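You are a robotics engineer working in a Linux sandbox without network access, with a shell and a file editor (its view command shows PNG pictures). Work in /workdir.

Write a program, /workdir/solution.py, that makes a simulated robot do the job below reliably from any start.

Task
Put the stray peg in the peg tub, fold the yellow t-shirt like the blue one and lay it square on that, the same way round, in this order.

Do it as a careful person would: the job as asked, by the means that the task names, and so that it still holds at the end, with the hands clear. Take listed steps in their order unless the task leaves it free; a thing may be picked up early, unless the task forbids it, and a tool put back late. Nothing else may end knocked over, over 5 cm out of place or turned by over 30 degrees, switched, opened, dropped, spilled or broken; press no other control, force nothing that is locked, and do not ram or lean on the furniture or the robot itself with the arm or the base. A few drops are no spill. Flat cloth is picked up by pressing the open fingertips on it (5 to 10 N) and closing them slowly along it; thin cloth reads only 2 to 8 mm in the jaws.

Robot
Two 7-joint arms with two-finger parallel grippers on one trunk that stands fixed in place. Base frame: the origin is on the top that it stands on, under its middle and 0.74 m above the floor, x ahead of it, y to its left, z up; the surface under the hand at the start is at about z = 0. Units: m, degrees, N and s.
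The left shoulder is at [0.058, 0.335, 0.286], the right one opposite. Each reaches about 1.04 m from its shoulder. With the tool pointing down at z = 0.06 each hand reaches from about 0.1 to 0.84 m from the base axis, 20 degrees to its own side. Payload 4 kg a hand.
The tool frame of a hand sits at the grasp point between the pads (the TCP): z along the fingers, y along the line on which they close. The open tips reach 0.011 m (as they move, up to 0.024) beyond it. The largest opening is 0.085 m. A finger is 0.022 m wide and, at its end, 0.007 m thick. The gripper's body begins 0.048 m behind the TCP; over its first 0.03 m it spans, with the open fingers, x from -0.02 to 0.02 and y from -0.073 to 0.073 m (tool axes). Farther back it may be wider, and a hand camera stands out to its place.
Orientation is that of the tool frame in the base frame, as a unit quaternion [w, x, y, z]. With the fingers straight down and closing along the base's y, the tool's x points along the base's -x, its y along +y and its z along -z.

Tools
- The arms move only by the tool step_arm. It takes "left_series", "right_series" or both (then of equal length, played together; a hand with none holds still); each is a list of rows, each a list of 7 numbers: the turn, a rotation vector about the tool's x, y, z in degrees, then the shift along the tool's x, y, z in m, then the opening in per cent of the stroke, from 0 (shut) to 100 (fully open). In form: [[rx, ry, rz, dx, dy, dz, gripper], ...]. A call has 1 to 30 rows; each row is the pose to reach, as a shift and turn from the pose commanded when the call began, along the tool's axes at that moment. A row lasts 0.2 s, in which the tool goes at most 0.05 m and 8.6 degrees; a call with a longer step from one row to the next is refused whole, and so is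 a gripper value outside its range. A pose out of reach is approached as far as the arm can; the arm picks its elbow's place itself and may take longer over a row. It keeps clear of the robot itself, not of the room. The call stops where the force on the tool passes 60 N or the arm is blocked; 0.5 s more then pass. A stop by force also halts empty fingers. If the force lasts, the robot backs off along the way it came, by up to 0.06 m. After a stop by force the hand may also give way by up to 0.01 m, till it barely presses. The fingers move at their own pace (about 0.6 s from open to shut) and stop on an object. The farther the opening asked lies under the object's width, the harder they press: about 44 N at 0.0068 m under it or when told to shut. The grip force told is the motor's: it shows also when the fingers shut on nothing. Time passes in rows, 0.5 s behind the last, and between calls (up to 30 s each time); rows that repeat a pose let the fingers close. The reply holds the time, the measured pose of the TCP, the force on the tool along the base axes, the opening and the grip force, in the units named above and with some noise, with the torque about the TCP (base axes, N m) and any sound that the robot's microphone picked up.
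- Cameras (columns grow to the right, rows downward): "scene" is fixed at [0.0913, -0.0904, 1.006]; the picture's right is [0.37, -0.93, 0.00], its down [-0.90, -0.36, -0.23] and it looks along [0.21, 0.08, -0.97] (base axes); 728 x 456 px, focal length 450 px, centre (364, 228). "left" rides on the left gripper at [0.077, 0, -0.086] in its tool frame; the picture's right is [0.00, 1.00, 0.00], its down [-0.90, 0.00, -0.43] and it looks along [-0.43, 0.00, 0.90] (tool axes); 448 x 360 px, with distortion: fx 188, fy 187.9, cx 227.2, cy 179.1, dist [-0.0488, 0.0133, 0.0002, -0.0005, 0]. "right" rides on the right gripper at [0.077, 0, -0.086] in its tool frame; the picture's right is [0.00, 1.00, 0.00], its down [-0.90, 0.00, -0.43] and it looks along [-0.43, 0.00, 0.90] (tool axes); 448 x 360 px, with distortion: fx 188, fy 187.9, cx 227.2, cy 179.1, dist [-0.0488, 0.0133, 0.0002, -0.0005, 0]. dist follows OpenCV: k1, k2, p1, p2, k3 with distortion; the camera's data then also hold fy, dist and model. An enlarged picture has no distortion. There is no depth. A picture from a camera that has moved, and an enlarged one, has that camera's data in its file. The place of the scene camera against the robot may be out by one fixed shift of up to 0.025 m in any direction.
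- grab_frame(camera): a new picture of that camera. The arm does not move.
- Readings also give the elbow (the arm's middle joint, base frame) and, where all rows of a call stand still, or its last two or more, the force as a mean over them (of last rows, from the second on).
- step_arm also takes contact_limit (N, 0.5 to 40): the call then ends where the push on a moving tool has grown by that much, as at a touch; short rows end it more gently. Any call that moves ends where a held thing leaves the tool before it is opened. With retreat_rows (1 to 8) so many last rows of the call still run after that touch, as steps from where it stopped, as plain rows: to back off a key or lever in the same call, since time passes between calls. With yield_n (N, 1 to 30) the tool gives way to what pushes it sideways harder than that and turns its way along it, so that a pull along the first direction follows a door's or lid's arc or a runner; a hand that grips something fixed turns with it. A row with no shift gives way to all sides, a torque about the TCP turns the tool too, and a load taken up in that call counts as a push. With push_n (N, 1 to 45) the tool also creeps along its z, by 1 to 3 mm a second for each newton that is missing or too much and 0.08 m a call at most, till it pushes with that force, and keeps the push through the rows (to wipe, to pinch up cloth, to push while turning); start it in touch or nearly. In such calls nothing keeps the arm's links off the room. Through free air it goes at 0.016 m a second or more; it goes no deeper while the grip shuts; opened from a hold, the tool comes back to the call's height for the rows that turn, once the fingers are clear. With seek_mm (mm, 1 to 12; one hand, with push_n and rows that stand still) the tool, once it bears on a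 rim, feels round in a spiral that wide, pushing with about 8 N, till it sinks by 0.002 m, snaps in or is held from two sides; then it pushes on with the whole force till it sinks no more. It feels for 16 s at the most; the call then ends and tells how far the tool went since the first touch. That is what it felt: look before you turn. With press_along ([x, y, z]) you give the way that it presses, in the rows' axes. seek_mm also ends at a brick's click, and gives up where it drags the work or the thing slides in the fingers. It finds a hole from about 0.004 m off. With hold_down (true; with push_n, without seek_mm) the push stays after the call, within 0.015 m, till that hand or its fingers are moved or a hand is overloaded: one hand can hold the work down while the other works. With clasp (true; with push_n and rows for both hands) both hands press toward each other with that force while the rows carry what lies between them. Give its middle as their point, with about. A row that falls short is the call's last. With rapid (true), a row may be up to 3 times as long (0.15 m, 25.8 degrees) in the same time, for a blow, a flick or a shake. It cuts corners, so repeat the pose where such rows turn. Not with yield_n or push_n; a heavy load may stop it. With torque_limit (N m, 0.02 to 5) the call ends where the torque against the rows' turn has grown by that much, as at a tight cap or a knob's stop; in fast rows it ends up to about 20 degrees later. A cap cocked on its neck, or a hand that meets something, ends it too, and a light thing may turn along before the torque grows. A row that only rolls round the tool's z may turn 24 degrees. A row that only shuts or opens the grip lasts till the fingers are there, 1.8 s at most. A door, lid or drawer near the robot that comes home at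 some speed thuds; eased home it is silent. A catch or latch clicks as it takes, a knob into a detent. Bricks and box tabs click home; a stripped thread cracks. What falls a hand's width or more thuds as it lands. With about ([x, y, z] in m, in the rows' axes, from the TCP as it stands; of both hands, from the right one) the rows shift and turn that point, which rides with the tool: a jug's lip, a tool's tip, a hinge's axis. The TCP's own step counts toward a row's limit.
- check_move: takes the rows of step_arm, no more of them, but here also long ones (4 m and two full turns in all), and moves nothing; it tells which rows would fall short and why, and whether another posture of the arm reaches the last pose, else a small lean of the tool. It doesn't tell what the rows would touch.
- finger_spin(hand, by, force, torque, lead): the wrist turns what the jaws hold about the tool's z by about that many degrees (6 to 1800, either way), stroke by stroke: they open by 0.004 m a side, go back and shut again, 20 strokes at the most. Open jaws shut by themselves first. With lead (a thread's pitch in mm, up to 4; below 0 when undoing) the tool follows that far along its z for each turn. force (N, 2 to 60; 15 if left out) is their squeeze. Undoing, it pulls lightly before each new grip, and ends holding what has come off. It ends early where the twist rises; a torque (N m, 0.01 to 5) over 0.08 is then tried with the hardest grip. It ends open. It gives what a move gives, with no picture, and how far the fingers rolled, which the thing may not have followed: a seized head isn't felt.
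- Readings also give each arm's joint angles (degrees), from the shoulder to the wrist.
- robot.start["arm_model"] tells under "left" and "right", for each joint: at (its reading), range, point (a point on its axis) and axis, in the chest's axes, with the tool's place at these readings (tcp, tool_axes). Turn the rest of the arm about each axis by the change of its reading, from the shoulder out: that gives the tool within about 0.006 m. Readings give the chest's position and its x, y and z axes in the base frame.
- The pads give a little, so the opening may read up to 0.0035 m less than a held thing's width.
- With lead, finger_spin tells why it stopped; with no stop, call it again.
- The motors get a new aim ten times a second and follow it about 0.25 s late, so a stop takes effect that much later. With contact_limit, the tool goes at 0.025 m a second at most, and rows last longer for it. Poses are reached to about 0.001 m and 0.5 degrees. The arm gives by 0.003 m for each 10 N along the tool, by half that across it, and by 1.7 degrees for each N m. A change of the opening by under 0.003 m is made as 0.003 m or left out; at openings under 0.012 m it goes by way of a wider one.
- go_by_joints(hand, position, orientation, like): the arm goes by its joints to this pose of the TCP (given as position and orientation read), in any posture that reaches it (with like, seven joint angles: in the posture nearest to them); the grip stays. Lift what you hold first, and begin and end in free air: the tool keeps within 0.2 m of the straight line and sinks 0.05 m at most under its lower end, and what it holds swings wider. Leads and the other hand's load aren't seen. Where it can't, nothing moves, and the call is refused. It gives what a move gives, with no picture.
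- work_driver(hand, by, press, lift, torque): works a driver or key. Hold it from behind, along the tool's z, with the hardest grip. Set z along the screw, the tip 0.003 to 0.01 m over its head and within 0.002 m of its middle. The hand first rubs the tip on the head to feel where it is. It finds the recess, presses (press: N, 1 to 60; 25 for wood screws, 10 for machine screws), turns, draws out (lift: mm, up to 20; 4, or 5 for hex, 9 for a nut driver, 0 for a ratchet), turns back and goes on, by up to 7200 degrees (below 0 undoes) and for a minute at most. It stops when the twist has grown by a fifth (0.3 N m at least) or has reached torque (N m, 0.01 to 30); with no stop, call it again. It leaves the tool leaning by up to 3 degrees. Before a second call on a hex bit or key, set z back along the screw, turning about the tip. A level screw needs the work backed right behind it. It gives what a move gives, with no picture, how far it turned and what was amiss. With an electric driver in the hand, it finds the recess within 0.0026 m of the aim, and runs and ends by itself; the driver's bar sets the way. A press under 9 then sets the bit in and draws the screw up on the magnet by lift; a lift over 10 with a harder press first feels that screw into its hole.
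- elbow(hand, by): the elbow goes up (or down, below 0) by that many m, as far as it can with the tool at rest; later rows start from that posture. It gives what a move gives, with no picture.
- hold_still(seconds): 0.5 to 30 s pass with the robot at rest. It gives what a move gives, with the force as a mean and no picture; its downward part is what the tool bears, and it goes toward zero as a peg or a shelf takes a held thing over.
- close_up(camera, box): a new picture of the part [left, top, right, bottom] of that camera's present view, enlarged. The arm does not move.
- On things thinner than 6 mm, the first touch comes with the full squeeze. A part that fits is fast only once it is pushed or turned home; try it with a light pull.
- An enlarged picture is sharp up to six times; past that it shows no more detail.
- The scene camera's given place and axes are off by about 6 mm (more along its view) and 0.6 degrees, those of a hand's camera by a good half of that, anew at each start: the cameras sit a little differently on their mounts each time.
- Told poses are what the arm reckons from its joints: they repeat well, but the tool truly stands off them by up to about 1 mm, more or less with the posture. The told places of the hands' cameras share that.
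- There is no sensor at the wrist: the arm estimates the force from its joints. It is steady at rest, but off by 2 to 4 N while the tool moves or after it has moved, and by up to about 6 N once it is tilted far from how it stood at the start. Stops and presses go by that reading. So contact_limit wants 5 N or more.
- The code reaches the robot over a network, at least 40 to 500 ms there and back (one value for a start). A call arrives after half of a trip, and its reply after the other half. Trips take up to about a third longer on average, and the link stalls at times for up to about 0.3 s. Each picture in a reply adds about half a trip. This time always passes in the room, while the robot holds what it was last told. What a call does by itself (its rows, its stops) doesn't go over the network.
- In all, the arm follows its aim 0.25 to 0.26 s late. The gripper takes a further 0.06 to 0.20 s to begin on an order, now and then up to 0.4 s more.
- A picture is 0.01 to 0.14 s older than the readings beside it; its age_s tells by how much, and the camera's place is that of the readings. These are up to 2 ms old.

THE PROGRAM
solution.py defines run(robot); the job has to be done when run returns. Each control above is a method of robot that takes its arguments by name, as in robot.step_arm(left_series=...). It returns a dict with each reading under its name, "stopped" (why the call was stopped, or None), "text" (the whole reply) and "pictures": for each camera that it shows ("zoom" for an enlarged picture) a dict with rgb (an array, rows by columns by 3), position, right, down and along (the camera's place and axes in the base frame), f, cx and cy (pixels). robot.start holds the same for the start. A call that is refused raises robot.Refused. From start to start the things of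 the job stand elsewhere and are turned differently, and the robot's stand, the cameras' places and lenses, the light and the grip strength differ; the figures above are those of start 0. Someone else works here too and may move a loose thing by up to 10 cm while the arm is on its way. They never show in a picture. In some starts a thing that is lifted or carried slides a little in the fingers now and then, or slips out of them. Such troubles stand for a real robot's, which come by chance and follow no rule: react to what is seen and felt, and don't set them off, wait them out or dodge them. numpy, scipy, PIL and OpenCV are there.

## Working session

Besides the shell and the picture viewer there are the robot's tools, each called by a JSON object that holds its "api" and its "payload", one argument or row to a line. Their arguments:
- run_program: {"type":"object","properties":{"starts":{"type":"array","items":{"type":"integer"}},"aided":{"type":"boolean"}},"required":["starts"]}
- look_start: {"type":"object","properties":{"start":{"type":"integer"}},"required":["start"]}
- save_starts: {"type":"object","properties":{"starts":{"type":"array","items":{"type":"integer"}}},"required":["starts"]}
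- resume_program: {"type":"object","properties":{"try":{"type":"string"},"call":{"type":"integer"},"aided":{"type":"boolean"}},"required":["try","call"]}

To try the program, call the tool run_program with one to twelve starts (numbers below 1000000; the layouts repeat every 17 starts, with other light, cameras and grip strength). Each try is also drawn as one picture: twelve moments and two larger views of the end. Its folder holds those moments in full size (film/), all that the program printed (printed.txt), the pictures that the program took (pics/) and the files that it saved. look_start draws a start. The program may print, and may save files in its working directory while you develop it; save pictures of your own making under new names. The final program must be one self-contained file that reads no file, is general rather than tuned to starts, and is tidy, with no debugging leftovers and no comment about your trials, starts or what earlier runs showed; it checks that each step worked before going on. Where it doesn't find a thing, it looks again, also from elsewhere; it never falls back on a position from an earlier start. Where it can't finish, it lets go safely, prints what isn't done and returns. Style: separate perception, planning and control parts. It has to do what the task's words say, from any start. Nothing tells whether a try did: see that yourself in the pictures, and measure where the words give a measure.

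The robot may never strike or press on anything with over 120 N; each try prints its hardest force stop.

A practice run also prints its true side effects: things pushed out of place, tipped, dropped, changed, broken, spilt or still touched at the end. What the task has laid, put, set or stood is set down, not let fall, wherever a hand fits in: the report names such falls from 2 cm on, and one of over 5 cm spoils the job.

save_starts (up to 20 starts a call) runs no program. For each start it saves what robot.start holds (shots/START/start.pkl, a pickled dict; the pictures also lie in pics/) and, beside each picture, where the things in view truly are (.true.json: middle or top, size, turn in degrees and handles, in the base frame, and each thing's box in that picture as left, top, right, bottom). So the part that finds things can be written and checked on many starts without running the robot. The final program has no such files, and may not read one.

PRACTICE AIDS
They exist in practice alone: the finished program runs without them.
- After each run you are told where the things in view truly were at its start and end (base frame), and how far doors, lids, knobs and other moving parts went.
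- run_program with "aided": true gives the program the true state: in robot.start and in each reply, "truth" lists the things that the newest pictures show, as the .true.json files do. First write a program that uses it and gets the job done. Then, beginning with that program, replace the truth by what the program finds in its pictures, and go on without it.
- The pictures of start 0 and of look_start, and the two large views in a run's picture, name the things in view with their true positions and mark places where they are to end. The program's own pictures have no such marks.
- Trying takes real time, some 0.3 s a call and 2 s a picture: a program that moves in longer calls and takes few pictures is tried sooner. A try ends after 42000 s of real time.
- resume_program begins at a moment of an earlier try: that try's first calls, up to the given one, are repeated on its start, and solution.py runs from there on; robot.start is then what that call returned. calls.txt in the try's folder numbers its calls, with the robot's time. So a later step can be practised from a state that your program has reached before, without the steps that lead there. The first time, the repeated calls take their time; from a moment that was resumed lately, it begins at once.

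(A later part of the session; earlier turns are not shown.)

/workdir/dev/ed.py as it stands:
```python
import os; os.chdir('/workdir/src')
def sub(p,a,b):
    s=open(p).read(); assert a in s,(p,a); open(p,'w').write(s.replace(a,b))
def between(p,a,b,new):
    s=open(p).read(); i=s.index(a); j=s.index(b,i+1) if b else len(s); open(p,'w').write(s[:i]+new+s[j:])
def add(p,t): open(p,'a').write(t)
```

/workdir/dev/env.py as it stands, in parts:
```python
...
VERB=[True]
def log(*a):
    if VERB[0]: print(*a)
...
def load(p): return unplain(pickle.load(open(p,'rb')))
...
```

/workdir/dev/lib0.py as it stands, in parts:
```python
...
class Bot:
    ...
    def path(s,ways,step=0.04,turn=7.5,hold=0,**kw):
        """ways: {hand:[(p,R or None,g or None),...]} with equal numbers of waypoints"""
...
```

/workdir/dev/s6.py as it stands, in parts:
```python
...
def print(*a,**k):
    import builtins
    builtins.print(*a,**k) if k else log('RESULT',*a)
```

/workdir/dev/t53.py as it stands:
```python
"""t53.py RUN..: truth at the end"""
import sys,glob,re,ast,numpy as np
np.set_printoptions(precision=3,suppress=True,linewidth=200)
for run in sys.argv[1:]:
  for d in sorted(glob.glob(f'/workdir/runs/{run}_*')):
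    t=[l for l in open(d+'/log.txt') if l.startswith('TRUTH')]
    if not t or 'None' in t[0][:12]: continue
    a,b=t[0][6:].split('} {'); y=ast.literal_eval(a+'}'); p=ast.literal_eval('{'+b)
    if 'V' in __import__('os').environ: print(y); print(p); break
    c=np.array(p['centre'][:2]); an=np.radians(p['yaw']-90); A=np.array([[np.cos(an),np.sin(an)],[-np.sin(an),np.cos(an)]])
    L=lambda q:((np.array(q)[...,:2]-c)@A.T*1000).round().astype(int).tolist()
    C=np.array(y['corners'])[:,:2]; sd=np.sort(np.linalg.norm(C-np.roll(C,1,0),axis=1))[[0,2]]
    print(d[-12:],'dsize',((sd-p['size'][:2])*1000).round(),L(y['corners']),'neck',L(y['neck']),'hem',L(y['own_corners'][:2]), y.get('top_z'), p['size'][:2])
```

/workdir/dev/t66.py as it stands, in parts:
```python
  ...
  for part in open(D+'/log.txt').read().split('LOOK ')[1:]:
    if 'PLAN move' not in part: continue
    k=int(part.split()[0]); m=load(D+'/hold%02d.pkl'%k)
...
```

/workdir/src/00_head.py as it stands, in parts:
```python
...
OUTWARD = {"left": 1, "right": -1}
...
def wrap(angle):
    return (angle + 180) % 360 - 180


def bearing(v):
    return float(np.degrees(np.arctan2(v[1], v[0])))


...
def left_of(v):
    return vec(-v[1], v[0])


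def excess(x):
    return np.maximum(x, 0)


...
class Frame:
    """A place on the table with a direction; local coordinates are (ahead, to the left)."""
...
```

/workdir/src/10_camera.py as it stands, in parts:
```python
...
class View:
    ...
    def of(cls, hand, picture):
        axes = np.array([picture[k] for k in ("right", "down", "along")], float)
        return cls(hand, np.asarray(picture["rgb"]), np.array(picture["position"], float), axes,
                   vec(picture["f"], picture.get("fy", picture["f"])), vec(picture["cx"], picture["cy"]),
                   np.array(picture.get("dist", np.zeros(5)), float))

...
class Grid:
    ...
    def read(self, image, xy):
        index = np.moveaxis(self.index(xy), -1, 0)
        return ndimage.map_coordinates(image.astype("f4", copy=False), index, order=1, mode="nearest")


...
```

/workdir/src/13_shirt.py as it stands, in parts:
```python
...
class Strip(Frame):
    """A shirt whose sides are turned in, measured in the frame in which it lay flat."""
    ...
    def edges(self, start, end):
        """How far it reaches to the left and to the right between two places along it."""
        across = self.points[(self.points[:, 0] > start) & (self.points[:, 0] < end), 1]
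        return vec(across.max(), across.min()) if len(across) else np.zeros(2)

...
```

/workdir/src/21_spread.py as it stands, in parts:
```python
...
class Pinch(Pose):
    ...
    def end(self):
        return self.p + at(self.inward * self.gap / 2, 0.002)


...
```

```bash
cd /workdir/runs && grep -l "349.1 2307s" 04[456]*/log.txt; grep -l "\[44.7 77s" 04[456]*/log.txt; f() { cut -c1-330 | sed 's/hand out of reach, approached as far as the arm can//; s/ F\[[^]]*\]//g; s/ d\[[^]]*\]//g'; }; grep -h -B9 "349.1 2307s" 04[456]*/log.txt | f;  grep -h -B5 -A4 "\[44.7 77s" 04[456]*/log.txt | f; cat ../src/21_spread.py
```

```text
046_start143/log.txt
046_start126/log.txt
PLAN corners {'left': ([0.423, 0.545], -87, [0.0, 0.0]), 'right': ([0.201, 0.519], -74, [-14.0, 34.0])} [0.4 0.3] 83 1.52
  [327.2 2034s] | l [0.423 0.545 0.128] s-87 l[0. 0.] g45.2 e0.53 | r [0.215 0.485 0.115] s-74 l[-14.  34.] g45.2 e0.03
  [330.3 2075s] | l [0.405 0.544 0.074] s-87 l[0. 0.] g6.8 e0.54 | r [0.22  0.526 0.07 ] s-74 l[-14.  34.] g1.6 e0.05
MISSED ['right']
  [334.2 2143s] | r [0.233 0.529 0.071] s-74 l[-14.  34.] g1.6 e0.06
  [339.4 2212s] | l [0.382 0.227 0.46 ] s-4 l[0. 0.] g3.6 e0.34 | r [0.382 0.054 0.461] s10 l[2. 4.] g1.6 e-0.19
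  [341.0 2227s] | l [0.382 0.236 0.46 ] s-4 l[0. 0.] g3.6 e0.34 | r [0.381 0.044 0.46 ] s10 l[2. 4.] g1.6 e-0.20
HELD span 0.192 [3.6, 1.6] {'left': [24, 22, 23, 25, 20], 'right': [31, 29, 28, 20, 9]}
lay corners ['left', 'right'] 0.18 [0.15 0.12] 15 0.0
  [349.1 2307s] | l [0.15  0.214 0.111] s12 l[-8. 16.] g3.6 e0.29 | r [0.189 0.035 0.086] s24 l[0. 0.] g1.6 e-0.14 
LOOK 1 area 0.030 open 0.23 floor [0. 0. 0.]
  flat? mis 23.3 ang 165 [0.5 0.3 0.  0. ] up CUFF [0.0548 0.0711 0.0732]
PLAN corners {'left': ([0.24, 0.212], -75, [-4.0, 14.0]), 'right': ([0.439, 0.148], 58, [0.0, 0.0])} [0.5 0.8] -72 0.54
  in turn [0.005, 0.007, 0.006]
  [43.2 60s] | l [0.243 0.198 0.082] s-75 l[-4. 14.] g45.1 e0.24
  [44.7 77s] | r [0.361 0.036 0.318] s25 l[ 6. -0.] g45.1 e-0.21 
    >> ['right : row 3 (row 3: the arm would meet the other arm; short by 0.078 m and 10.0 degrees)'] [[56.7, 20.1, 4.6, 80.0, 2.9, 76.6, -27.5]]
  [45.6 87s] | l [0.244 0.198 0.17 ] s-75 l[-4. 14.] g45.1 e0.29
  [48.2 89s] | l [0.38  0.348 0.48 ] s0 l[0. 0.] g85.3 e0.33 | r [0.36  0.048 0.44 ] s0 l[0. 0.] g85.3 e-0.18
  straighten right [57.1, 24.8, 11.1, 50.4, -4.7, 104.9, -48.0] [50.8, 25.4, -1.5, 49.1, 1.0, 105.6, -51.7]


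# ======================================================================================
# Planning: spreading the shirt
# ======================================================================================

TIP_ON_TABLE = 0.0235
HANG_HEIGHT = 0.46
HEM_TAUT = 0.332  # between the hands; a hem that is stretched farther slips out of them
BITE = 0.019  # of cloth in a pinch that is to stand upright in the jaws and leave no cuff
THIN_FOLD, THICK_FOLD = 0.0013, 0.0018  # the least that the jaws read on a good pinch at an edge, and elsewhere
BY_HEM = ("hem", "turn")  # the kinds of hold that are made at the hem's corners
PINCH_VARIANTS = ([(0, deeper) for deeper in (0, 0.006, 0.015, 0.025)]  # by what angle turned, and how much farther in
                  + [(sign * angle, -0.005 * (angle > 60)) for angle in (30, 55, 80) for sign in (1, -1)])
SLEEVE_ODDS, SHAPE_WEIGHTS, PLACE_WEIGHTS = -1.9, vec(3.4, -19, 6.5, 1.2, 2.2), vec(1.6, -4.1, 6.8, 2.1, 2)


def hanging_length(span):
    """About how far the shirt hangs down from hands that hold it stretched this far apart."""
    return float(np.clip(0.57 - 0.53 * span, 0.3, 0.5))


def footprint(span, kind):
    """Points that cover the shirt once it is laid from a kind of hold, from the hands on."""
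    ahead = np.linspace(0, 1, 9)[:, None]
    widths = (span / 2, max(0.15, 0.4 * span), 0.23 if kind == "hem" else 0.16, 0.13)
    across = np.interp(ahead, (0, 0.5, 0.75, 1), widths) * np.linspace(-1, 1, 7)
    long = min(hanging_length(span), 0.27 if kind == "turn" else 0.4 if span > 0.27 else 0.33)
    return np.stack(np.broadcast_arrays(ahead * long, across), -1).reshape(-1, 2)


@dataclass
class Place(Frame):
    """Where the hands end a lay, directed from them along the shirt, and how much nearer to each other
    they come on the way down."""
    slack: float = 0.0


def laying_place(layout, span, hands, kind, wish):
    """The place for a lay that is as near to the wished y and direction as there is room."""
    angles = np.radians((-90, 90) if kind == "turn" else np.arange(-35, 36, 5))
    x, y, angle = (g.ravel() for g in np.meshgrid(np.arange(0.11, 0.42, 0.01), np.arange(-0.2, 0.3, 0.01), angles))

    def placed(points):
        ahead, across = np.transpose(points)[..., None]
        return np.stack([x + ahead * np.cos(angle) - across * np.sin(angle),
                         y + ahead * np.sin(angle) + across * np.cos(angle)], -1)

    def for_hands(half):
        tips, arriving = (placed([(ahead, OUTWARD[h] * half) for h in hands]) for ahead in (0, 0.045))
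        taut = placed([(0, across) for across in np.linspace(-half, half, 15)])
        from_shoulders = np.minimum(*(length(tips - SHOULDER[h][:2]) for h in HANDS))
        return (excess(0.03 - layout.from_things(taut)).max(0) * 500
                + excess(0.1 - from_robot(taut)).max(0) * 80 * (kind == "hem")
                + excess(0.058 - layout.from_things(tips)).sum(0) * 150
                + excess(0.04 - layout.from_things(arriving)).sum(0) * 60
                + excess(0.085 - from_robot(tips)).sum(0) * 150
                + (excess(0.12 - tips[..., 0]) + excess(tips[..., 0] - layout.edge + 0.03)).sum(0) * 60
                + (excess(0.25 - from_shoulders) ** 2).sum(0) * 40)

    cloth = placed(footprint(span, kind))
    overhang = cloth[..., 0].max(0) - layout.edge
    cost = ((excess(0.05 - layout.from_things(cloth)) ** 2).sum(0) * 900
            + (excess(0.02 - from_robot(cloth)) ** 2).sum(0) * 2000
            + (excess(cloth[..., 0] - layout.edge + 0.03) ** 2).sum(0) * 50
            + (100 * excess(overhang + 0.01) if span > 0.4 else 40 * excess(overhang - 0.04))
            + 2.5 * (angle - np.radians(wish[1]) * (kind != "turn")) ** 2 + 2 * np.abs(y - wish[0])
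            + 12 * excess(y - 0.16) - 2 * x)
    slacks = [slack for slack in (0.0, 0.03, 0.06) if slack == 0 or span - slack > 0.4]
    costs = np.array([cost + for_hands((span - slack) / 2) + 30 * slack for slack in slacks])
    k, best = np.unravel_index(costs.argmin(), costs.shape)
    return Place(vec(x[best], y[best]), float(np.degrees(angle[best])), slacks[k])


def laying_path(layout, place, span, kind):
    """How far ahead of their end place, and how high, the hands go in a lay. What finds no room is
    let down in a heap: at the free end in a lay that turns the shirt, else at the held end."""
    long = hanging_length(span)
    top = min(HANG_HEIGHT + 0.02, long + 0.07)
    if kind == "turn":
        return [(0.2, top), (0.21, 0.36), (0.17, 0.19), (0.05, 0.06), (0.025, 0.046), (0, 0.031)]
    start = long + 0.055 if span > 0.27 else np.clip(layout.edge + 0.02 - place.origin[0], 0.38, long + 0.055)
    rest = max(0.0, long + 0.04 - start)
    return [(start, top), (start, long + 0.03), (0.55 * start, 0.6 * long + rest / 2),
            (0.05, 0.06 + rest), (0.025, 0.046 + rest / 2), (0, 0.031)]


def can_pinch(layout, spot):
    """Whether the open fingers fit there, clear of other things unless they are above them, and the
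    inner one has the table under it."""
    fingers = spot.xy + np.outer((-1, 0, 1), spot.inward) * (PINCH_GAP / 2 + 0.018)
    clear = (spot.base > 0 or layout.from_things(fingers).min() > 0.014) and from_robot(fingers).min() > 0.014
    return clear and spot.held[0] < layout.edge - 0.018


def turned(spot, angle, deeper=0.0):
    """The spot moved into the cloth, and with the outer finger swung round the inner one."""
    inward = heading(bearing(spot.inward) + angle)
    return replace(spot, xy=spot.held + deeper * spot.inward + inward * (abs(angle) / 12000 - PINCH_GAP / 2), inward=inward)


def pinchable(layout, seen, spots, reach=0.045):
    """For each spot, the nearest pinch on the outline for which there is room; None if one has none."""
    found = []
    for spot in spots:
        if layout.pile.distance(spot.xy) < 0.015 and seen.relief.grid.read(seen.relief.height, spot.xy[None]) > 0.02:
            found.append(replace(turned(spot, 0, 0.008), base=layout.pile.top + 0.005))
            continue
        options = [(length(s.xy - spot.xy) + abs(deeper) + abs(angle) / 4000, s, angle, deeper)
                   for s in [spot] + seen.spots[::2] if length(s.xy - spot.xy) < reach
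                   for angle, deeper in PINCH_VARIANTS]
        options = (turned(*option[1:]) for option in sorted(options, key=lambda option: option[0]))
        found.append(next((s for s in options if can_pinch(layout, s)), None))
    return found if all(found) else None


@dataclass
class Pinch(Pose):
    """The pose in which a pinch begins, and the direction from it into the cloth. The inner finger
    stays where it is set down, and the outer one comes to it."""
    inward: np.ndarray

    @property
    def end(self):
        return self.p + at(self.inward * self.gap / 2, 0.002)


def pinch_poses(layout, hand, spot):
    ways = grasp_poses(layout, hand, at(spot.xy, TIP_ON_TABLE + spot.base), bearing(spot.inward), PINCH_GAP)
    return [(cost, Pinch(q.p, q.side, q.lean, q.gap, spot.inward)) for cost, q in ways]


@dataclass
class Hold:
    """Poses in which both hands pinch, how far the line between them then has to turn, the hands' sides
    after that, each hand's chance to have a sleeve, and, if known, whether the shirt will be laid face up."""
    pinches: dict
    turn: float
    sides: dict
    cost: float
    sleeves: dict
    kind: str = "corners"
    face_up: bool = None


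@dataclass
class Laid:
    """How the shirt was last laid down: where, from what kind of hold, how often so in a row, with the
    hands how far apart, and what was known of that hold."""
    place: Frame = None
    kind: str = None
    times: int = 0
    span: float = 0.0
    sleeves: dict = None
    face_up: bool = None


def corner_places(seen, laid):
    """What the last lay tells about each corner. Of a shirt that hung from a sleeve and the hem, the
    other sleeve lies farthest, and toward the hand that had the hem."""
    if laid.place is None or laid.kind == "turn":
        return np.zeros((len(seen.corners), 5))
    places = laid.place.local([spot.xy for spot in seen.corners])
    far = laid.place.local(seen.farthest(heading(laid.place.angle)).xy)
    by_hand = {h: np.exp(-(length(places - (0, OUTWARD[h] * laid.span / 2)) / 0.07) ** 2) for h in laid.sleeves}
    held, wide = sum(by_hand.values()), laid.span > 0.4
    return np.c_[np.exp(-(length(places - far) / 0.07) ** 2) * (laid.span > 0.33), held,
                 sum(by_hand[h] * chance for h, chance in laid.sleeves.items()),
                 wide * held * np.sign(places[:, 1]) * np.clip(-far[1] / 0.08, -1, 1), wide * held * (far[0] - 0.25) * 10]


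def rated_corners(seen, laid):
    """The corners, each with its chance to be a sleeve's end."""
    odds = SLEEVE_ODDS + corner_shapes(seen.relief, seen.corners) @ SHAPE_WEIGHTS + corner_places(seen, laid) @ PLACE_WEIGHTS
    return [replace(spot, sleeve=chance) for spot, chance in zip(seen.corners, 1 / (1 + np.exp(-odds)))]


def plan_hold(layout, left, right):
    """How the hands pinch their spots so that they can then be lifted side by side."""
    turn = wrap(90 - bearing(left.xy - right.xy))
    span = length(left.xy - right.xy)
    holds = []
    for pair in itertools.product(pinch_poses(layout, "left", left), pinch_poses(layout, "right", right)):
        poses = {h: way[1] for h, way in zip(HANDS, pair)}
        sides = {h: q.side + turn for h, q in poses.items()}
        hung = {h: Pose(vec(0.4, 0.08 + OUTWARD[h] * span / 2, 0.2), sides[h], vec(0, 0), 0) for h in HANDS}
        cost = (sum(way[0] for way in pair) + 5 * (crowding(poses) + crowding(hung)) + (turn / 105) ** 4
                + sum(excess(abs(sides[h] + 45 * OUTWARD[h]) - 95) / 70 for h in HANDS))
        holds.append(Hold(poses, turn, sides, float(cost), {"left": left.sleeve, "right": right.sleeve}))
    return min(holds, key=lambda hold: hold.cost)


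def easier_hold(layout, a, b):
    return min(plan_hold(layout, a, b), plan_hold(layout, b, a), key=lambda hold: hold.cost)


def edge_bite(strip, across, bite=BITE):
    """The spot at which a pinch takes so much of a strip's near end, closing along the strip."""
    return Spot(strip.world((strip.ends(across)[0] + bite - PINCH_GAP / 2, across)), strip.axes[0])


def hem_spots(relief, corners):
    """Pinches at the hem's corners that close across it and take only its edge."""
    hem = Strip.of(relief, Frame(corners[0].xy, bearing(left_of(corners[1].xy - corners[0].xy))))
    spots = []
    for corner, sign in zip(corners, (1, -1)):
        across = hem.local(corner.xy)[1]
        edge = np.clip(hem.ends(across - 0.018 * sign)[0], -0.02, 0.005)
        spots.append(Spot(hem.world((edge + BITE - PINCH_GAP / 2, across)), hem.axes[0]))
    return spots


def hem_holds(layout, hem, face_up):
    """The hold at the hem after which the shirt lies face down; else one to turn it half way there."""
    same_way, overturned = plan_hold(layout, *hem), plan_hold(layout, *hem[::-1])
    if face_up is None:
        return [replace(min(same_way, overturned, key=lambda hold: hold.cost), kind="hem")]
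    down, up = (overturned, same_way) if face_up else (same_way, overturned)
    return [replace(down, kind="hem"), replace(up, kind="turn")]


def sleeve_holds(layout, sleeves, face_up):
    """Holds at the sleeves; first the one after which the shirt lies ready for a hold at the hem."""
    left, right = (replace(spot, sleeve=0.8) for spot in (sleeves[::-1] if face_up else sleeves))
    return [replace(plan_hold(layout, left, right), kind="sleeves", face_up=True),
            replace(plan_hold(layout, right, left), kind="sleeves", face_up=False)]


def corner_holds(layout, spots, laid):
    """Holds at pairs of corners, those most likely to be both sleeves first. The ends just let go of
    are not both taken again, and after every third hold in vain neither is."""
    def merit(a, b):
        again = sum(laid.place.local([a.xy, b.xy])[:, 0] < 0.06) if laid.place else 0
        return (np.log((a.sleeve + 0.003) * (b.sleeve + 0.003)) - 30 * excess(0.26 - length(a.xy - b.xy))
                - 4 * (again == 2) - 4 * again * (laid.kind == "corners" and laid.times % 4 == 0))

    pairs = sorted(itertools.combinations(spots, 2), key=lambda pair: -merit(*pair))[:8]
    holds = [(easier_hold(layout, *pair), merit(*pair)) for pair in pairs]
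    return [hold for hold, _ in sorted(holds, key=lambda option: 0.15 * option[0].cost ** 2 - option[1])]


def single_holds(layout, spots):
    """Holds with one hand, for a shirt that lies where both have no room; the easiest first."""
    ways = [(cost, hand, q) for spot in spots for hand in HANDS for cost, q in pinch_poses(layout, hand, spot)]
    return [Hold({hand: q}, 0.0, {hand: 0.0}, cost, {hand: 0.0}) for cost, hand, q in sorted(ways, key=lambda way: way[0])]


def hem_to_hold(seen, laid):
    """The hem's corners if they are known well enough, first the left one as seen from the hem toward
    the collar; and whether the shirt lies face up, if that is known."""
    misfit = seen.fit.misfit
    if laid.kind == "turn":
        ends = [spot_near(seen.spots, laid.place.world((0, OUTWARD[h] * HEM_WIDTH / 2)), 0.05) for h in HANDS]
        return ends if all(ends) else seen.likely_hem(), True
    if laid.span > 0.4 and seen.far_hem(laid.place):
        return seen.far_hem(laid.place), seen.face_up or laid.face_up
    tries = 2 if misfit < 0.0085 else 1
    if misfit > 0.0125 or seen.relief.area < 0.112 or seen.cuffed or (laid.kind == "hem" and laid.times >= tries):
        return None, None
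    return seen.landmarks("hem", 0.045) if misfit < 0.011 else seen.likely_hem(), seen.face_up


def spreading_holds(layout, seen, laid):
    """The holds worth trying, best first. A hold at the hem leaves the shirt flat; one at the sleeves
    squares its front with its back and bares the hem; any other opens it up."""
    hem, face_up = hem_to_hold(seen, laid)
    hem = hem and pinchable(layout, seen, hem_spots(seen.relief, hem))
    if hem:
        yield from (hold for hold in hem_holds(layout, hem, face_up) if hold.cost < 4)
    sleeves = seen.fit.misfit < 0.0125 and seen.relief.area > 0.112 and seen.landmarks("sleeve", 0.08)
    sleeves = sleeves and pinchable(layout, seen, sleeves)
    if sleeves:
        yield from (hold for hold in sleeve_holds(layout, sleeves, seen.face_up) if hold.cost < 4)
    corners = [replace(found[0], sleeve=spot.sleeve) for spot in rated_corners(seen, laid)
               for found in [pinchable(layout, seen, [spot], 0.025)] if found]
    yield from corner_holds(layout, corners, laid)
    yield from single_holds(layout, corners)
```

```bash
cd /workdir/dev && cat > /tmp/p.py <<'E'
from ed import *
sub('21_spread.py','''                + (excess(0.25 - from_shoulders) ** 2).sum(0) * 40)''','''                + (excess(0.25 - from_shoulders) ** 2).sum(0) * (400 if 0 < half < 0.125 else 40))''')
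E
PYTHONPATH=.:$PYTHONPATH python3 /tmp/p.py; python3 t53.py 046; grep -hE 'PACKET|FINAL' ../runs/046*/log.txt | cut -c1-200; grep -h TRUTH ../runs/046_start120/log.txt; cat t36.py | head -30
```

```text
046_start120 dsize [ -9. -18.] [[-96, -102], [114, -84], [108, 96], [-112, 92]] neck [-115, 7] hem [[-27, -62], [-47, 51]] 0.079 [0.189, 0.229]
046_start121 dsize [-75. -66.] [[-11, -160], [-1, -355], [113, -349], [146, -203]] neck [-19, -267] hem [[93, -257], [72, -257]] 0.07 [0.189, 0.229]
046_start123 dsize [-16. -28.] [[-91, -96], [110, -79], [116, 94], [-93, 95]] neck [-109, 21] hem [[-51, -17], [-25, 62]] 0.08 [0.189, 0.229]
046_start126 dsize [-25. -25.] [[-111, 81], [-98, -99], [105, -81], [114, 83]] neck [-123, -4] hem [[-49, -41], [-58, 38]] 0.076 [0.189, 0.229]
046_start127 dsize [-11. -17.] [[-96, -99], [115, -82], [115, 96], [-105, 94]] neck [-108, 8] hem [[-65, -13], [-48, 48]] 0.072 [0.189, 0.229]
046_start130 dsize [-20. -20.] [[-99, 86], [-85, -100], [123, -83], [112, 85]] neck [-108, -13] hem [[-48, -27], [-52, 23]] 0.078 [0.189, 0.229]
046_start131 dsize [-68. -66.] [[-126, -107], [-138, -296], [-18, -308], [27, -164]] neck [-143, -214] hem [[-32, -214], [-52, -213]] 0.07 [0.189, 0.229]
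046_start132 dsize [-15. -35.] [[-87, -97], [106, -87], [108, 87], [-77, 101]] neck [-105, 10] hem [[-90, -30], [-61, 55]] 0.081 [0.189, 0.229]
046_start143 dsize [-33. -35.] [[-90, 74], [-67, -105], [122, -62], [103, 94]] neck [-92, -15] hem [[-61, -23], [-50, 77]] 0.081 [0.189, 0.229]
046_start147 dsize [-180.  162.] [[-177, -486], [-161, -505], [25, -158], [24, -150]] neck [-25, -212] hem [[-152, -500], [-170, -480]] 0.45 [0.189, 0.229]
046_start148 dsize [-12. -37.] [[-106, 75], [-66, -104], [123, -68], [86, 105]] neck [-91, -19] hem [[-60, -16], [-101, 43]] 0.078 [0.189, 0.229]
046_start164 dsize [ -7. -22.] [[-103, 75], [-76, -105], [129, -76], [101, 104]] neck [-114, -14] hem [[6, -89], [-50, 49]] 0.08 [0.189, 0.229]
PACKET -5.7 back 0.000 hid 0.005 [-0.23 -0.01] 90/-89 88/-91 89/-91 91/-88 92/-88 len=0.7 wid=0.4 sid=0.2 squ=0.2
FINAL [-0.117  0.12 ] 94/-87 94/-88 102/-99 106/-103 98/-100 len=0.4 wid=0.1 sid=0.7 squ=0.3 edg=0.4 wid=0.7 tur=0.0 col=0.0 smo=0.7 blue 0.0
PACKET -0.3 back 0.000 hid 0.003 [-0.222  0.001] 88/-90 86/-89 90/-88 90/-91 91/-92 len=0.2 wid=0.2 sid=0.3 squ=0.2
FINAL [-0.123  0.123] 95/-85 98/-87 109/-91 107/-97 99/-96 len=0.4 wid=0.0 sid=0.5 squ=0.3 edg=0.5 wid=0.5 tur=0.1 col=0.0 smo=0.7 blue 0.0
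PACKET -0.9 back 0.000 hid 0.010 [-0.223  0.008] 88/-92 89/-89 90/-90 90/-87 88/-87 len=0.6 wid=0.3 sid=0.3 squ=0.1
FINAL [-0.125  0.12 ] 87/-84 95/-87 100/-96 103/-101 87/-101 len=0.6 wid=0.1 sid=0.7 squ=0.3 edg=0.4 wid=0.4 tur=0.3 col=0.3 smo=0.6 blue 0.0
PACKET 1.6 back 0.051 hid 0.014 [-0.21   0.012] 101/-98 100/-97 96/-96 94/-95 87/-89 len=0.2 wid=0.9 sid=0.3 squ=0.3
FINAL [-0.125  0.12 ] 91/-93 95/-96 100/-104 109/-107 102/-103 len=0.6 wid=0.4 sid=0.6 squ=0.3 edg=0.5 wid=0.9 tur=0.0 col=0.2 smo=0.6 blue 0.0
PACKET 0.3 back 0.053 hid 0.013 [-0.204  0.022] 92/-97 94/-95 94/-95 96/-90 60/-82 len=0.3 wid=0.7 sid=0.2 squ=0.2
FINAL [-0.114  0.117] 99/-90 103/-93 108/-96 109/-100 106/-100 len=0.0 wid=0.4 sid=0.4 squ=0.2 edg=0.6 wid=0.7 tur=0.0 col=0.3 smo=0.6 blue 0.0
PACKET 1.3 back 0.073 hid 0.019 [-0.19   0.017] 96/-96 95/-92 90/-89 87/-90 0/0 len=0.3 wid=0.5 sid=0.4 squ=0.2
FINAL [-0.098  0.117] 86/-87 86/-89 89/-95 106/-98 78/-91 len=0.4 wid=0.4 sid=1.1 squ=0.3 edg=0.6 wid=0.5 tur=0.2 col=0.3 smo=0.7 blue 0.0
PACKET 1.2 back 0.064 hid 0.010 [-0.21   0.002] 92/-92 91/-87 89/-91 84/-91 82/-49 len=0.1 wid=0.4 sid=0.2 squ=0.2
FINAL [-0.12   0.122] 82/-92 83/-96 86/-103 89/-109 89/-100 len=0.5 wid=0.1 sid=0.5 squ=0.2 edg=0.5 wid=0.3 tur=0.1 col=0.2 smo=0.6 blue 0.0
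PACKET -0.7 back 0.000 hid -inf [-0.213  0.004] 95/-96 95/-94 93/-92 89/-95 88/-59 len=0.1 wid=0.6 sid=0.2 squ=0.2
FINAL [-0.113  0.114] 93/-93 98/-91 107/-95 111/-100 101/-99 len=0.2 wid=0.2 sid=0.6 squ=0.2 edg=0.6 wid=0.7 tur=0.1 col=0.3 smo=0.7 blue 0.0
PACKET 2.0 back 0.000 hid 0.011 [-0.212  0.009] 77/-81 89/-87 85/-85 84/-84 77/-82 len=0.1 wid=0.1 sid=0.4 squ=0.3
FINAL [-0.12   0.124] 87/-73 101/-79 112/-90 106/-94 79/-72 len=0.2 wid=0.1 sid=0.8 squ=0.6 edg=0.8 wid=0.5 tur=0.4 col=1.3 smo=0.7 blue 0.0
PACKET -1.1 back 0.000 hid 0.014 [-0.199  0.008] 90/-97 93/-99 94/-89 90/-90 0/0 len=0.2 wid=0.7 sid=0.4 squ=0.2
FINAL [-0.11  0.12] 94/-78 93/-91 97/-108 99/-112 93/-87 len=0.2 wid=0.3 sid=0.7 squ=0.5 edg=0.7 wid=0.8 tur=0.5 col=0.6 smo=0.7 blue 0.0
PACKET 4.5 back 0.000 hid -inf [-0.205  0.019] 81/-100 88/-98 95/-88 100/-82 -10/-68 len=0.3 wid=0.5 sid=0.7 squ=0.4
FINAL [-0.107  0.125] 105/-75 101/-84 93/-93 91/-101 82/-79 len=0.3 wid=0.3 sid=0.5 squ=0.2 edg=0.7 wid=0.0 tur=0.7 col=0.1 smo=0.7 blue 0.0
PACKET -5.0 back 0.070 hid 0.004 [-0.232  0.004] 97/-98 101/-103 99/-99 97/-95 96/-92 len=0.7 wid=1.0 sid=0.3 squ=0.3
FINAL [-0.122  0.131] 99/-91 94/-104 95/-117 93/-118 88/-102 len=0.7 wid=0.4 sid=0.6 squ=0.4 edg=0.9 wid=0.8 tur=0.5 col=0.2 smo=0.6 blue 0.0
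TRUTH {'name': 'yellow t-shirt', 'centre': [0.319, 0.477, 0.057], 'corners': [[0.174, 0.435, 0.048], [0.368, 0.352, 0.056], [0.447, 0.514, 0.052], [0.251, 0.614, 0.051]], 'top_z': 0.079, 'own_corners': [[0.254, 0.438, 0.066], [0.289, 0.547, 0.048], [0.253, 0.479, 0.06], [0.27, 0.506, 0.045]], 'lies_open': 0.31, 'neck': [0.209, 0.54, 0.043]} {'name': 'folded blue t-shirt', 'centre': [0.307, 0.48, 0.031], 'size': [0.189, 0.229, 0.021], 'yaw': 62.0, 'tilt': 0, 'foot_top_z': [0.021, 0.042]}
"""t36.py RUN:start ... : flat, half, strip, packet, final"""
from t33 import *
VERB[0]=False
rows=[]
for a_ in sys.argv[1:]:
  run,_,st=a_.partition(':')
  for s in st.split(','):
    D=f'/workdir/runs/{run}_start{s}'; txt=open(D+'/log.txt').read(); import re
    seq=re.findall(r'LOOK (\d+)|(HALF)',txt); ks=[int(seq[i-1][0]) for i,x in enumerate(seq) if x[1]]
    for k in ks[-int(os.environ.get('N',1)):]:
      A=[];B=[]
      for j in range(5):
        f=D+'/look%02d.pkl'%(k-1+j); w=[370,290,200,210,240][j]
        ok=os.path.exists(f) and (j<2 or ['STRIP','PACKET','FINAL'][j-2] in txt.split('LOOK %d '%(k-1+j))[1].split('LOOK')[0])
        if not ok: A.append(np.zeros((370,w,3),'u1')); B.append(A[-1]); continue
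        d=load(f); R=d['relief']
        if j==0: F=Sighting(R,d['layout'].edge).fit
        if j==4:
            t=d['truth'].get('folded blue t-shirt'); P=d['layout'].pile; F=Frame(vec(*t['centre'][:2]),t['yaw']-90) if t else P; R=replace(R,height=R.height-.042)
        a,b,px=upright(R,F,size=(w,370),mid=[-.21,-.21,-.21,-.12,0][j],hm=.04 if j<3 else .06,cell=.0013 if j<4 else .0011); marks(f,(a,b),px)
        if j==4:
            for im in (a,b): cv2.polylines(im,[np.array([px(F.world((x*.1145,y*.0945))) for x,y in((1,1),(1,-1),(-1,-1),(-1,1))])],True,(255,255,255),1)
        A.append(a); B.append(b)
      cv2.putText(A[0],f'{run}:{s}.{k-1}',(4,16),0,.55,(255,255,255),1)
      rows.append(np.hstack(A+B[int(os.environ.get('H',2)):4]))
im=np.vstack(rows); sc=min(1,1750/im.shape[1],1500/im.shape[0])
cv2.imwrite('/workdir/pics/a.png',cv2.resize(im,None,fx=sc,fy=sc,interpolation=cv2.INTER_AREA))
```

```bash
cd /workdir && sed -n '/^class Strip/,$p' src/13_shirt.py
```

```text
class Strip(Frame):
    """A shirt whose sides are turned in, measured in the frame in which it lay flat."""
    points: np.ndarray
    hidden: float = -np.inf  # how far it reaches where it hangs over the table's edge

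    @classmethod
    def of(cls, relief, frame, hidden=-np.inf):
        return cls(frame.origin, frame.angle, frame.local(relief.points), hidden)

    def edges(self, start, end):
        """How far it reaches to the left and to the right between two places along it."""
        across = self.points[(self.points[:, 0] > start) & (self.points[:, 0] < end), 1]
        return vec(across.max(), across.min()) if len(across) else np.zeros(2)

    def sides(self, start, end):
        """Its left and its right edge at each centimetre between two places along it."""
        return np.array([self.edges(x, x + 0.01) for x in np.arange(start, end - 0.005, 0.01)]).reshape(-1, 2)

    def ends(self, across, width=0.02):
        """Where it begins and ends along a line."""
        along = self.points[np.abs(self.points[:, 1] - across) < width / 2, 0]
        return vec(along.min(), along.max()) if len(along) else np.zeros(2)

    @property
    def extent(self):
        """Where it begins and ends as a whole."""
        return vec(self.points[:, 0].min(), self.points[:, 0].max())

    @property
    def hem(self):
        return np.median([self.ends(across)[0] for across in (-0.05, 0, 0.05)])

    @property
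    def collar(self):
        return max(self.extent[1], self.hidden)

    def with_overhang(self, edge):
        """The same, at the shirt's whole length if its collar hangs over the table's edge."""
        hangs = self.world(self.points)[:, 0].max() > edge + 0.004
        return replace(self, hidden=self.hem + LAID_LENGTH) if hangs else self

    def along(self, start, end, middles):
        """The same, measured in a frame that runs along a middle line given between two places."""
        slope, offset = np.polyfit(np.linspace(start - end, end - start, len(middles)) / 2, middles, 1)
        frame = Frame(self.world(((start + end) / 2, offset)), self.angle + np.degrees(0.8 * slope))
        frame.origin = frame.world((-(start + end) / 2, 0))
        return Strip(frame.origin, frame.angle, frame.local(self.world(self.points)), self.hidden)

    def squared(self, start, end):
        """The same, measured along its own middle line between two places."""
        return self.along(start, end, self.sides(start, end).mean(1))

    def by_open_side(self, sign):
        """The same, measured along the shirt's middle line as the side that is not yet turned in shows it."""
        return self.along(-0.37, -0.21, self.sides(-0.37, -0.21)[:, int(sign > 0)] + sign * HEM_WIDTH / 2)


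def strip_faults(strip, size):
    """How far a strip is from making a neat packet of this size; each measure is 1 at the limit."""
    upper, lower = strip.sides(-0.23, -0.05), strip.sides(-0.38, -0.23)
    left, right = np.median(upper, 0)
    both = np.vstack([upper, lower])
    return {"width": abs(left - right - size[1]) / 0.025,
            "sides": max(both[:, 0].max() - left, right - both[:, 1].min()) / 0.015,
            "hem": (left - right - np.ptp(lower, axis=1).min()) / 0.09}


def packet_faults(packet, size):
    """How far a folded shirt is from having this size and straight sides; 1 is the limit."""
    start, end = packet.extent
    sides = packet.sides(start + 0.035, end - 0.035)
    if len(sides) < 8:
        return {"length": np.inf}
    left, right = np.median(sides, 0)
    return {"length": abs(packet.collar - start - size[0]) / 0.025,
            "width": abs(left - right - size[1]) / 0.025,
            "sides": max(packet.points[:, 1].max() - left, right - packet.points[:, 1].min()) / 0.015,
            "square": max(left - sides[:, 0].min(), sides[:, 1].max() - right) / 0.03}


def stray_blue(plates, pile):
    """The area of blue cloth that shows well outside the place where the pile was measured."""
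    grid = plates[0].grid
    away = np.abs(pile.distance(grid.cells) - 0.12) < 0.1
    return min((away & (p.lifted(Colours(p.rgb).blue & p.seen, grid, 0.03) > 0.5)).sum() for p in plates) * grid.cell ** 2


def stack_faults(relief, pile):
    """How far the shirt is from lying neatly on the pile, front up and collar toward the blue one's; 1 is the limit."""
    relief = replace(relief, mask=morph(relief.mask, cv2.MORPH_OPEN, 0.004 / relief.grid.cell))
    packet, mark = Strip.of(relief, pile), print_place(relief)
    start, end = packet.extent
    if mark is None or pile.local(mark)[0] < 0 or end - start < 0.16:
        return {"way round": np.inf}
    sides, own = packet.sides(start + 0.035, end - 0.035), packet.squared(start + 0.035, end - 0.035)
    edges = np.r_[start, end, np.percentile(sides, (10, 90), axis=0).ravel()]
    wanted = np.r_[vec(-0.5, 0.5) * pile.size[0], vec(0.5, -0.5, 0.5, -0.5) * pile.size[1]]
    return {**packet_faults(own, pile.size), "edges": np.abs(edges - wanted).max() / 0.025,
            "widest": abs(np.ptp(own.points[:, 1]) - 0.003 - pile.size[1]) / 0.025,
            "turn": abs(own.angle - pile.angle) / 8, "collar": abs(own.local(mark)[1]) / 0.025,
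            "smooth": (np.percentile(relief.height[relief.mask], 98) - pile.top) / 0.056}
```

```bash
cd /workdir/dev && python3 t36.py 046:120,127,132,164
```

```text
(no output)
```

View /workdir/pics/a.png

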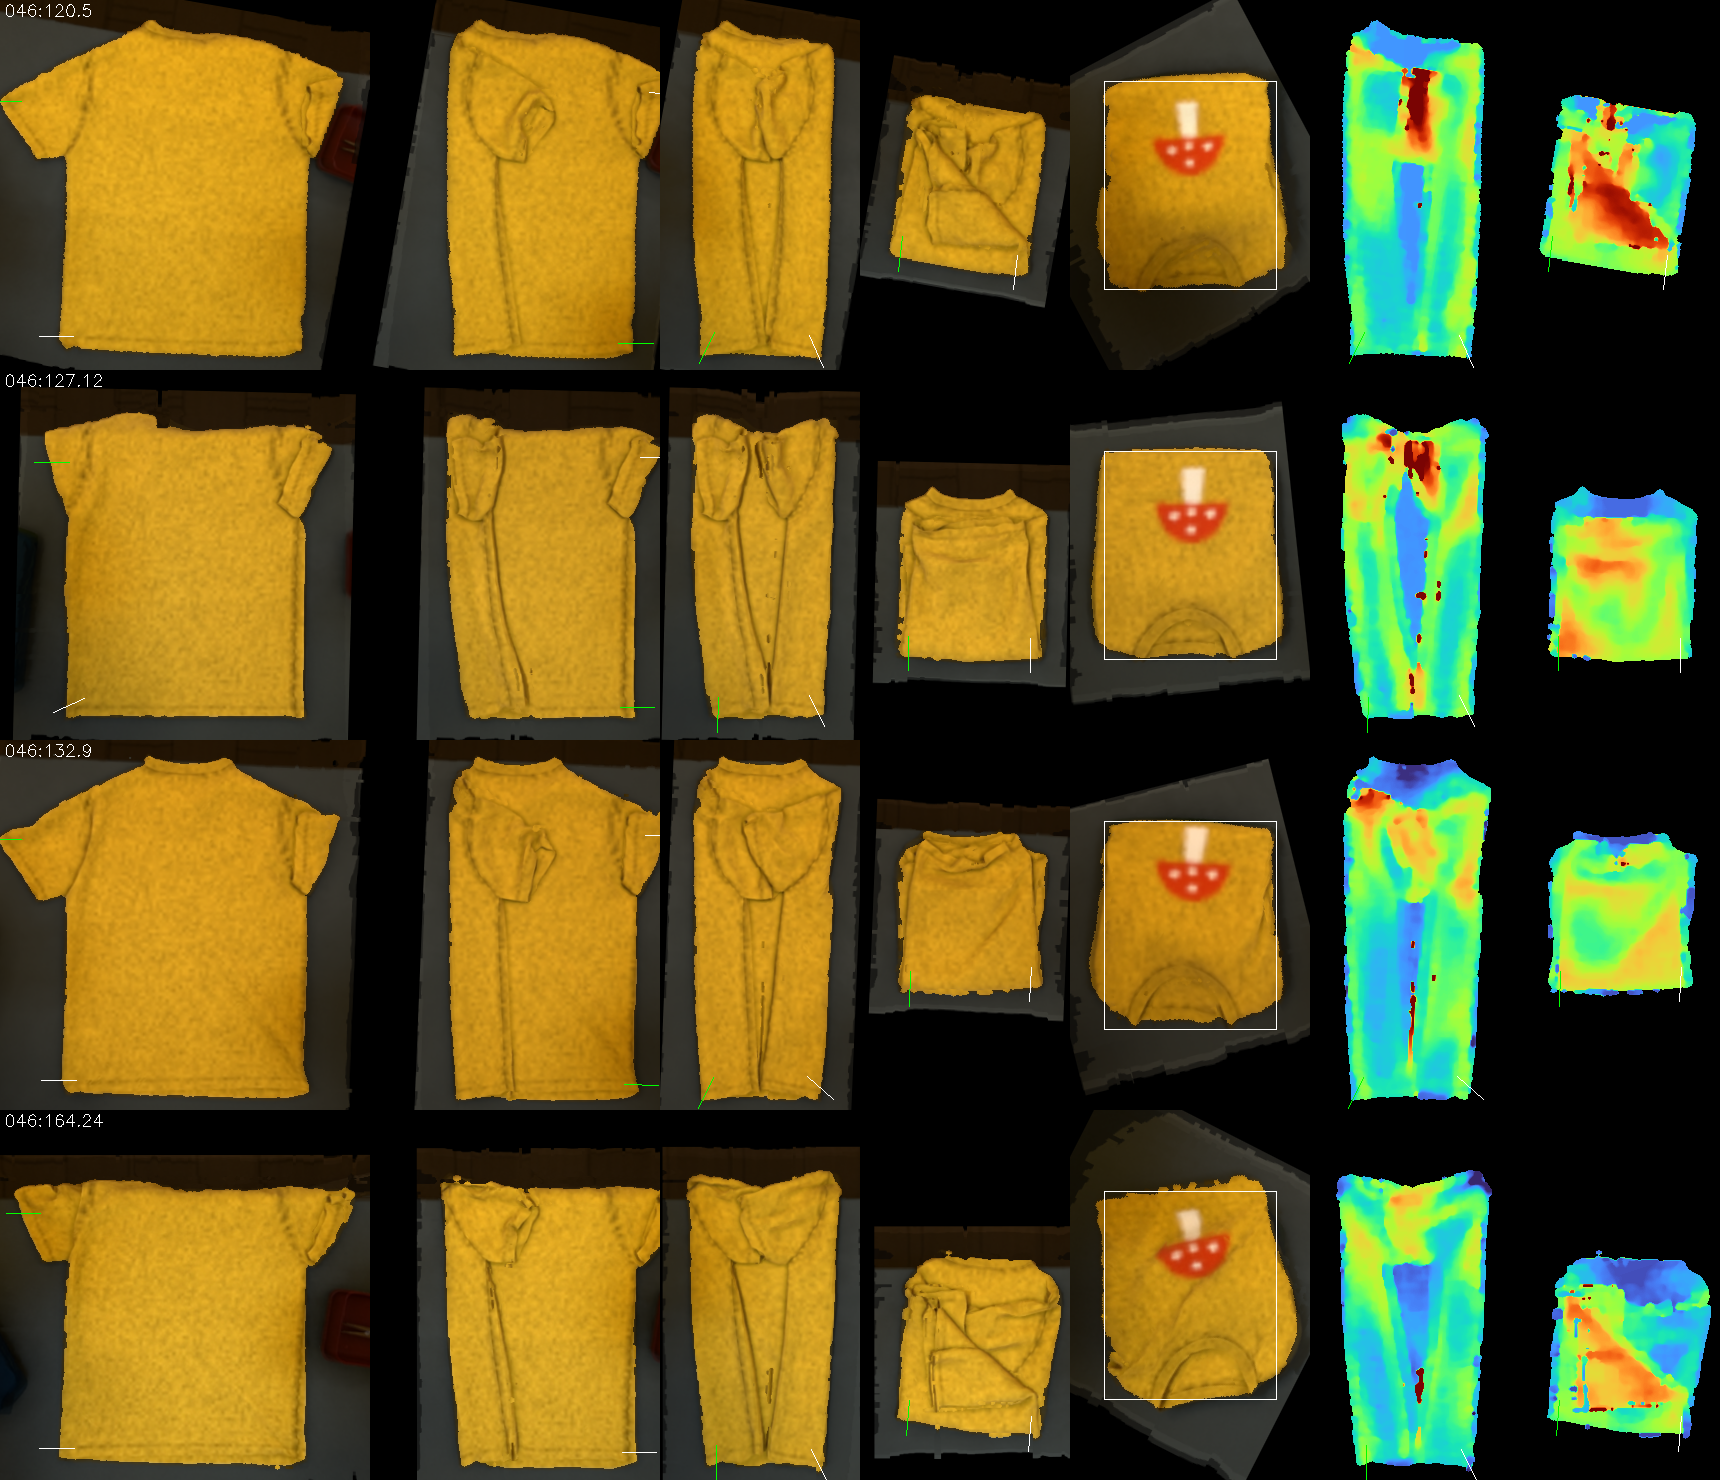

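```bash
cd /workdir/dev && cat t60.py; python3 t60.py 044 045 046 | cut -c1-200
```

```text
"""pinch reading against lean"""
from env import *
import re
VERB[0]=False
R=[]
for run in sys.argv[1:]:
 for D in sorted(glob.glob(f'/workdir/runs/{run}_*')):
  for part in open(D+'/log.txt').read().split('LOOK ')[1:]:
    k=int(part.split()[0]); f=D+'/hold%02d.pkl'%k
    if not os.path.exists(f) or 'PLAN' not in part: continue
    mv=load(f); kind=getattr(mv,'kind',None) or ('cross' if 'STRIP' in part else 'carry' if 'PACKET' in part else 'side')
    for h,q in mv.pinches.items():
        g=[float(x) for x in re.findall(r'\| %s \[.*? g(-?[0-9.]+) F'%h[0],part.split('PLAN')[1]) if float(x)<15]
        if g and hasattr(q,'inward'): R.append((kind,q.lean@q.inward,abs(q.lean@left_of(q.inward)),g[0],q.p[2]))
for kind in ('corners','hem','side','cross','carry'):
    A=np.array([r[1:] for r in R if r[0]==kind and r[4]<.03]); print(kind)
    for lo,hi in((-90,-11),(-11,-7),(-7,-3),(-3,3),(3,8),(8,90)):
        a=A[(A[:,0]>=lo)&(A[:,0]<hi)]
        if len(a): print('   ',lo,hi,'n',len(a),'miss',(a[:,2]<1.3).sum(),'median %.1f'%np.median(a[:,2]),'cross-lean of misses',a[a[:,2]<1.3,1].round())
corners
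    -90 -11 n 10 miss 6 median 0.0 cross-lean of misses [27. 30. 28.  3.  6.  4.]
    -11 -7 n 7 miss 0 median 3.3 cross-lean of misses []
    -7 -3 n 15 miss 1 median 3.6 cross-lean of misses [3.]
    -3 3 n 303 miss 18 median 3.2 cross-lean of misses [ 0.  0. 14. 18.  0.  0. 13. 18.  0.  0.  0.  2.  0.  0.  2. 15.  0. 20.]
hem
    -90 -11 n 1 miss 0 median 1.6 cross-lean of misses []
    -3 3 n 143 miss 2 median 2.5 cross-lean of misses [0. 0.]
side
    -7 -3 n 4 miss 0 median 2.3 cross-lean of misses []
    -3 3 n 178 miss 1 median 2.9 cross-lean of misses [8.]
    3 8 n 2 miss 0 median 3.8 cross-lean of misses []
cross
    -90 -11 n 9 miss 2 median 2.9 cross-lean of misses [22. 14.]
    -11 -7 n 13 miss 1 median 2.7 cross-lean of misses [17.]
    -7 -3 n 20 miss 1 median 2.8 cross-lean of misses [25.]
    -3 3 n 46 miss 3 median 3.0 cross-lean of misses [30. 19. 27.]
    3 8 n 4 miss 0 median 4.7 cross-lean of misses []
carry
    -90 -11 n 2 miss 0 median 5.7 cross-lean of misses []
    -11 -7 n 3 miss 0 median 6.8 cross-lean of misses []
    -7 -3 n 7 miss 0 median 7.2 cross-lean of misses []
    -3 3 n 63 miss 0 median 7.2 cross-lean of misses []
    3 8 n 1 miss 0 median 6.8 cross-lean of misses []
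```

```bash
cd /workdir/dev && cat t59.py; cat > t67.py <<'E'
"""cross pinches: all readings"""
from env import *
import re
VERB[0]=False
R=[]
for run in sys.argv[1:]:
 for D in sorted(glob.glob(f'/workdir/runs/{run}_*')):
  for part in open(D+'/log.txt').read().split('LOOK ')[1:]:
    k=int(part.split()[0]); f=D+'/hold%02d.pkl'%k
    if not os.path.exists(f) or 'PLAN move' not in part or 'STRIP' not in part: continue
    mv=load(f); d=load(D+'/look%02d.pkl'%k); Rf=d['relief']; ang=bearing(mv.sweep)
    for h,q in mv.pinches.items():
        g=[(float(x),round(eval(F)[2])) for x,F in re.findall(r'\| %s \[.*? g(-?[0-9.]+) F(\[.*?\])'%h[0],part.split('PLAN')[1]) if float(x)<15]
        if not g: continue
        c=q.lean@left_of(q.inward); low=-np.sign(c)*left_of(q.inward)*.011*min(1,abs(c)/10)
        inner=q.end[:2]+low; outer=inner-q.gap*q.inward
        line=np.linspace(inner,outer,46); on=Rf.grid.read(Rf.mask,line)>.5
        S=Strip.of(Rf,Frame(inner,ang)); e=S.edges(-.005,.005)
        R.append((g[0][0],D[-12:].strip('/'),k,h[0],'turn%4.0f along%4.0f cross%4.0f'%(-OUTWARD[h]*wrap(bearing(q.inward)-ang),q.lean@q.inward,-OUTWARD[h]*c),'bite',int(on.sum()),'side',int(abs(e[h=='right'])*1000),'h',int(Rf.grid.read(Rf.height,inner[None])[0]*1000),g))
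R.sort()
for r in R[:14]+[r for r in R[14:] if abs(float(r[4].split('cross')[1]))>22]: print(*r)
E
python3 t67.py 044 045 046
```

```text
"""cross-fold pinches, close: strip's hem with fingers, and the packet"""
from t33 import *
import re
VERB[0]=False
ims=[]
for a in sys.argv[1:]:
    run,s,n=re.split('[:.]',a); D=f'/workdir/runs/{run}_start{s}'; txt=open(D+'/log.txt').read()
    parts=txt.split('LOOK ')[1:]; part=[p for p in parts if 'STRIP' in p][int(n)]; k=int(part.split()[0])
    d=load(D+'/look%02d.pkl'%k); mv=load(D+'/hold%02d.pkl'%k); F=Sighting(load(D+'/look%02d.pkl'%(k-2))['relief'],d['layout'].edge).fit
    A,B,px=upright(d['relief'],F,size=(330,165),mid=-.41,hm=.04,cell=.0007)
    for q in mv.pinches.values():
        for sg in (1,-1):
            c=q.p[:2]+sg*q.inward*q.gap/2
            for im in (A,B): cv2.line(im,px(c+left_of(q.inward)*.011),px(c-left_of(q.inward)*.011),(255,255,255),2)
    C=upright(load(D+'/look%02d.pkl'%(k+1))['relief'],F,size=(330,330),mid=-.12,hm=.06,cell=.0009)[0]
    im=np.vstack([A,B,C]); cv2.putText(im,a,(4,16),0,.55,(255,255,255),1); ims.append(im)
    print(a,[ (m) for m in re.findall(r' g([0-9.]+) F\[.*?, .*?, (.*?)\]',part)[2:10]])
cv2.imwrite('/workdir/pics/a.png',np.vstack([np.hstack(ims[i:i+5]) for i in range(0,len(ims),5)]))Traceback (most recent call last):
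  File "/workdir/dev/t67.py", line 19, in <module>
    R.append((g[0][0],D[-12:].strip('/'),k,h[0],'turn%4.0f along%4.0f cross%4.0f'%(-OUTWARD[h]*wrap(bearing(q.inward)-ang),q.lean@q.inward,-OUTWARD[h]*c),'bite',int(on.sum()),'side',int(abs(e[h=='right'])*1000),'h',int(Rf.grid.read(Rf.height,inner[None])[0]*1000),g))
                                                                                                                                                                                      ~~~^^^^^^^^^^^^^^^^^^^^^^^^^
TypeError: only length-1 arrays can be converted to Python scalars
```

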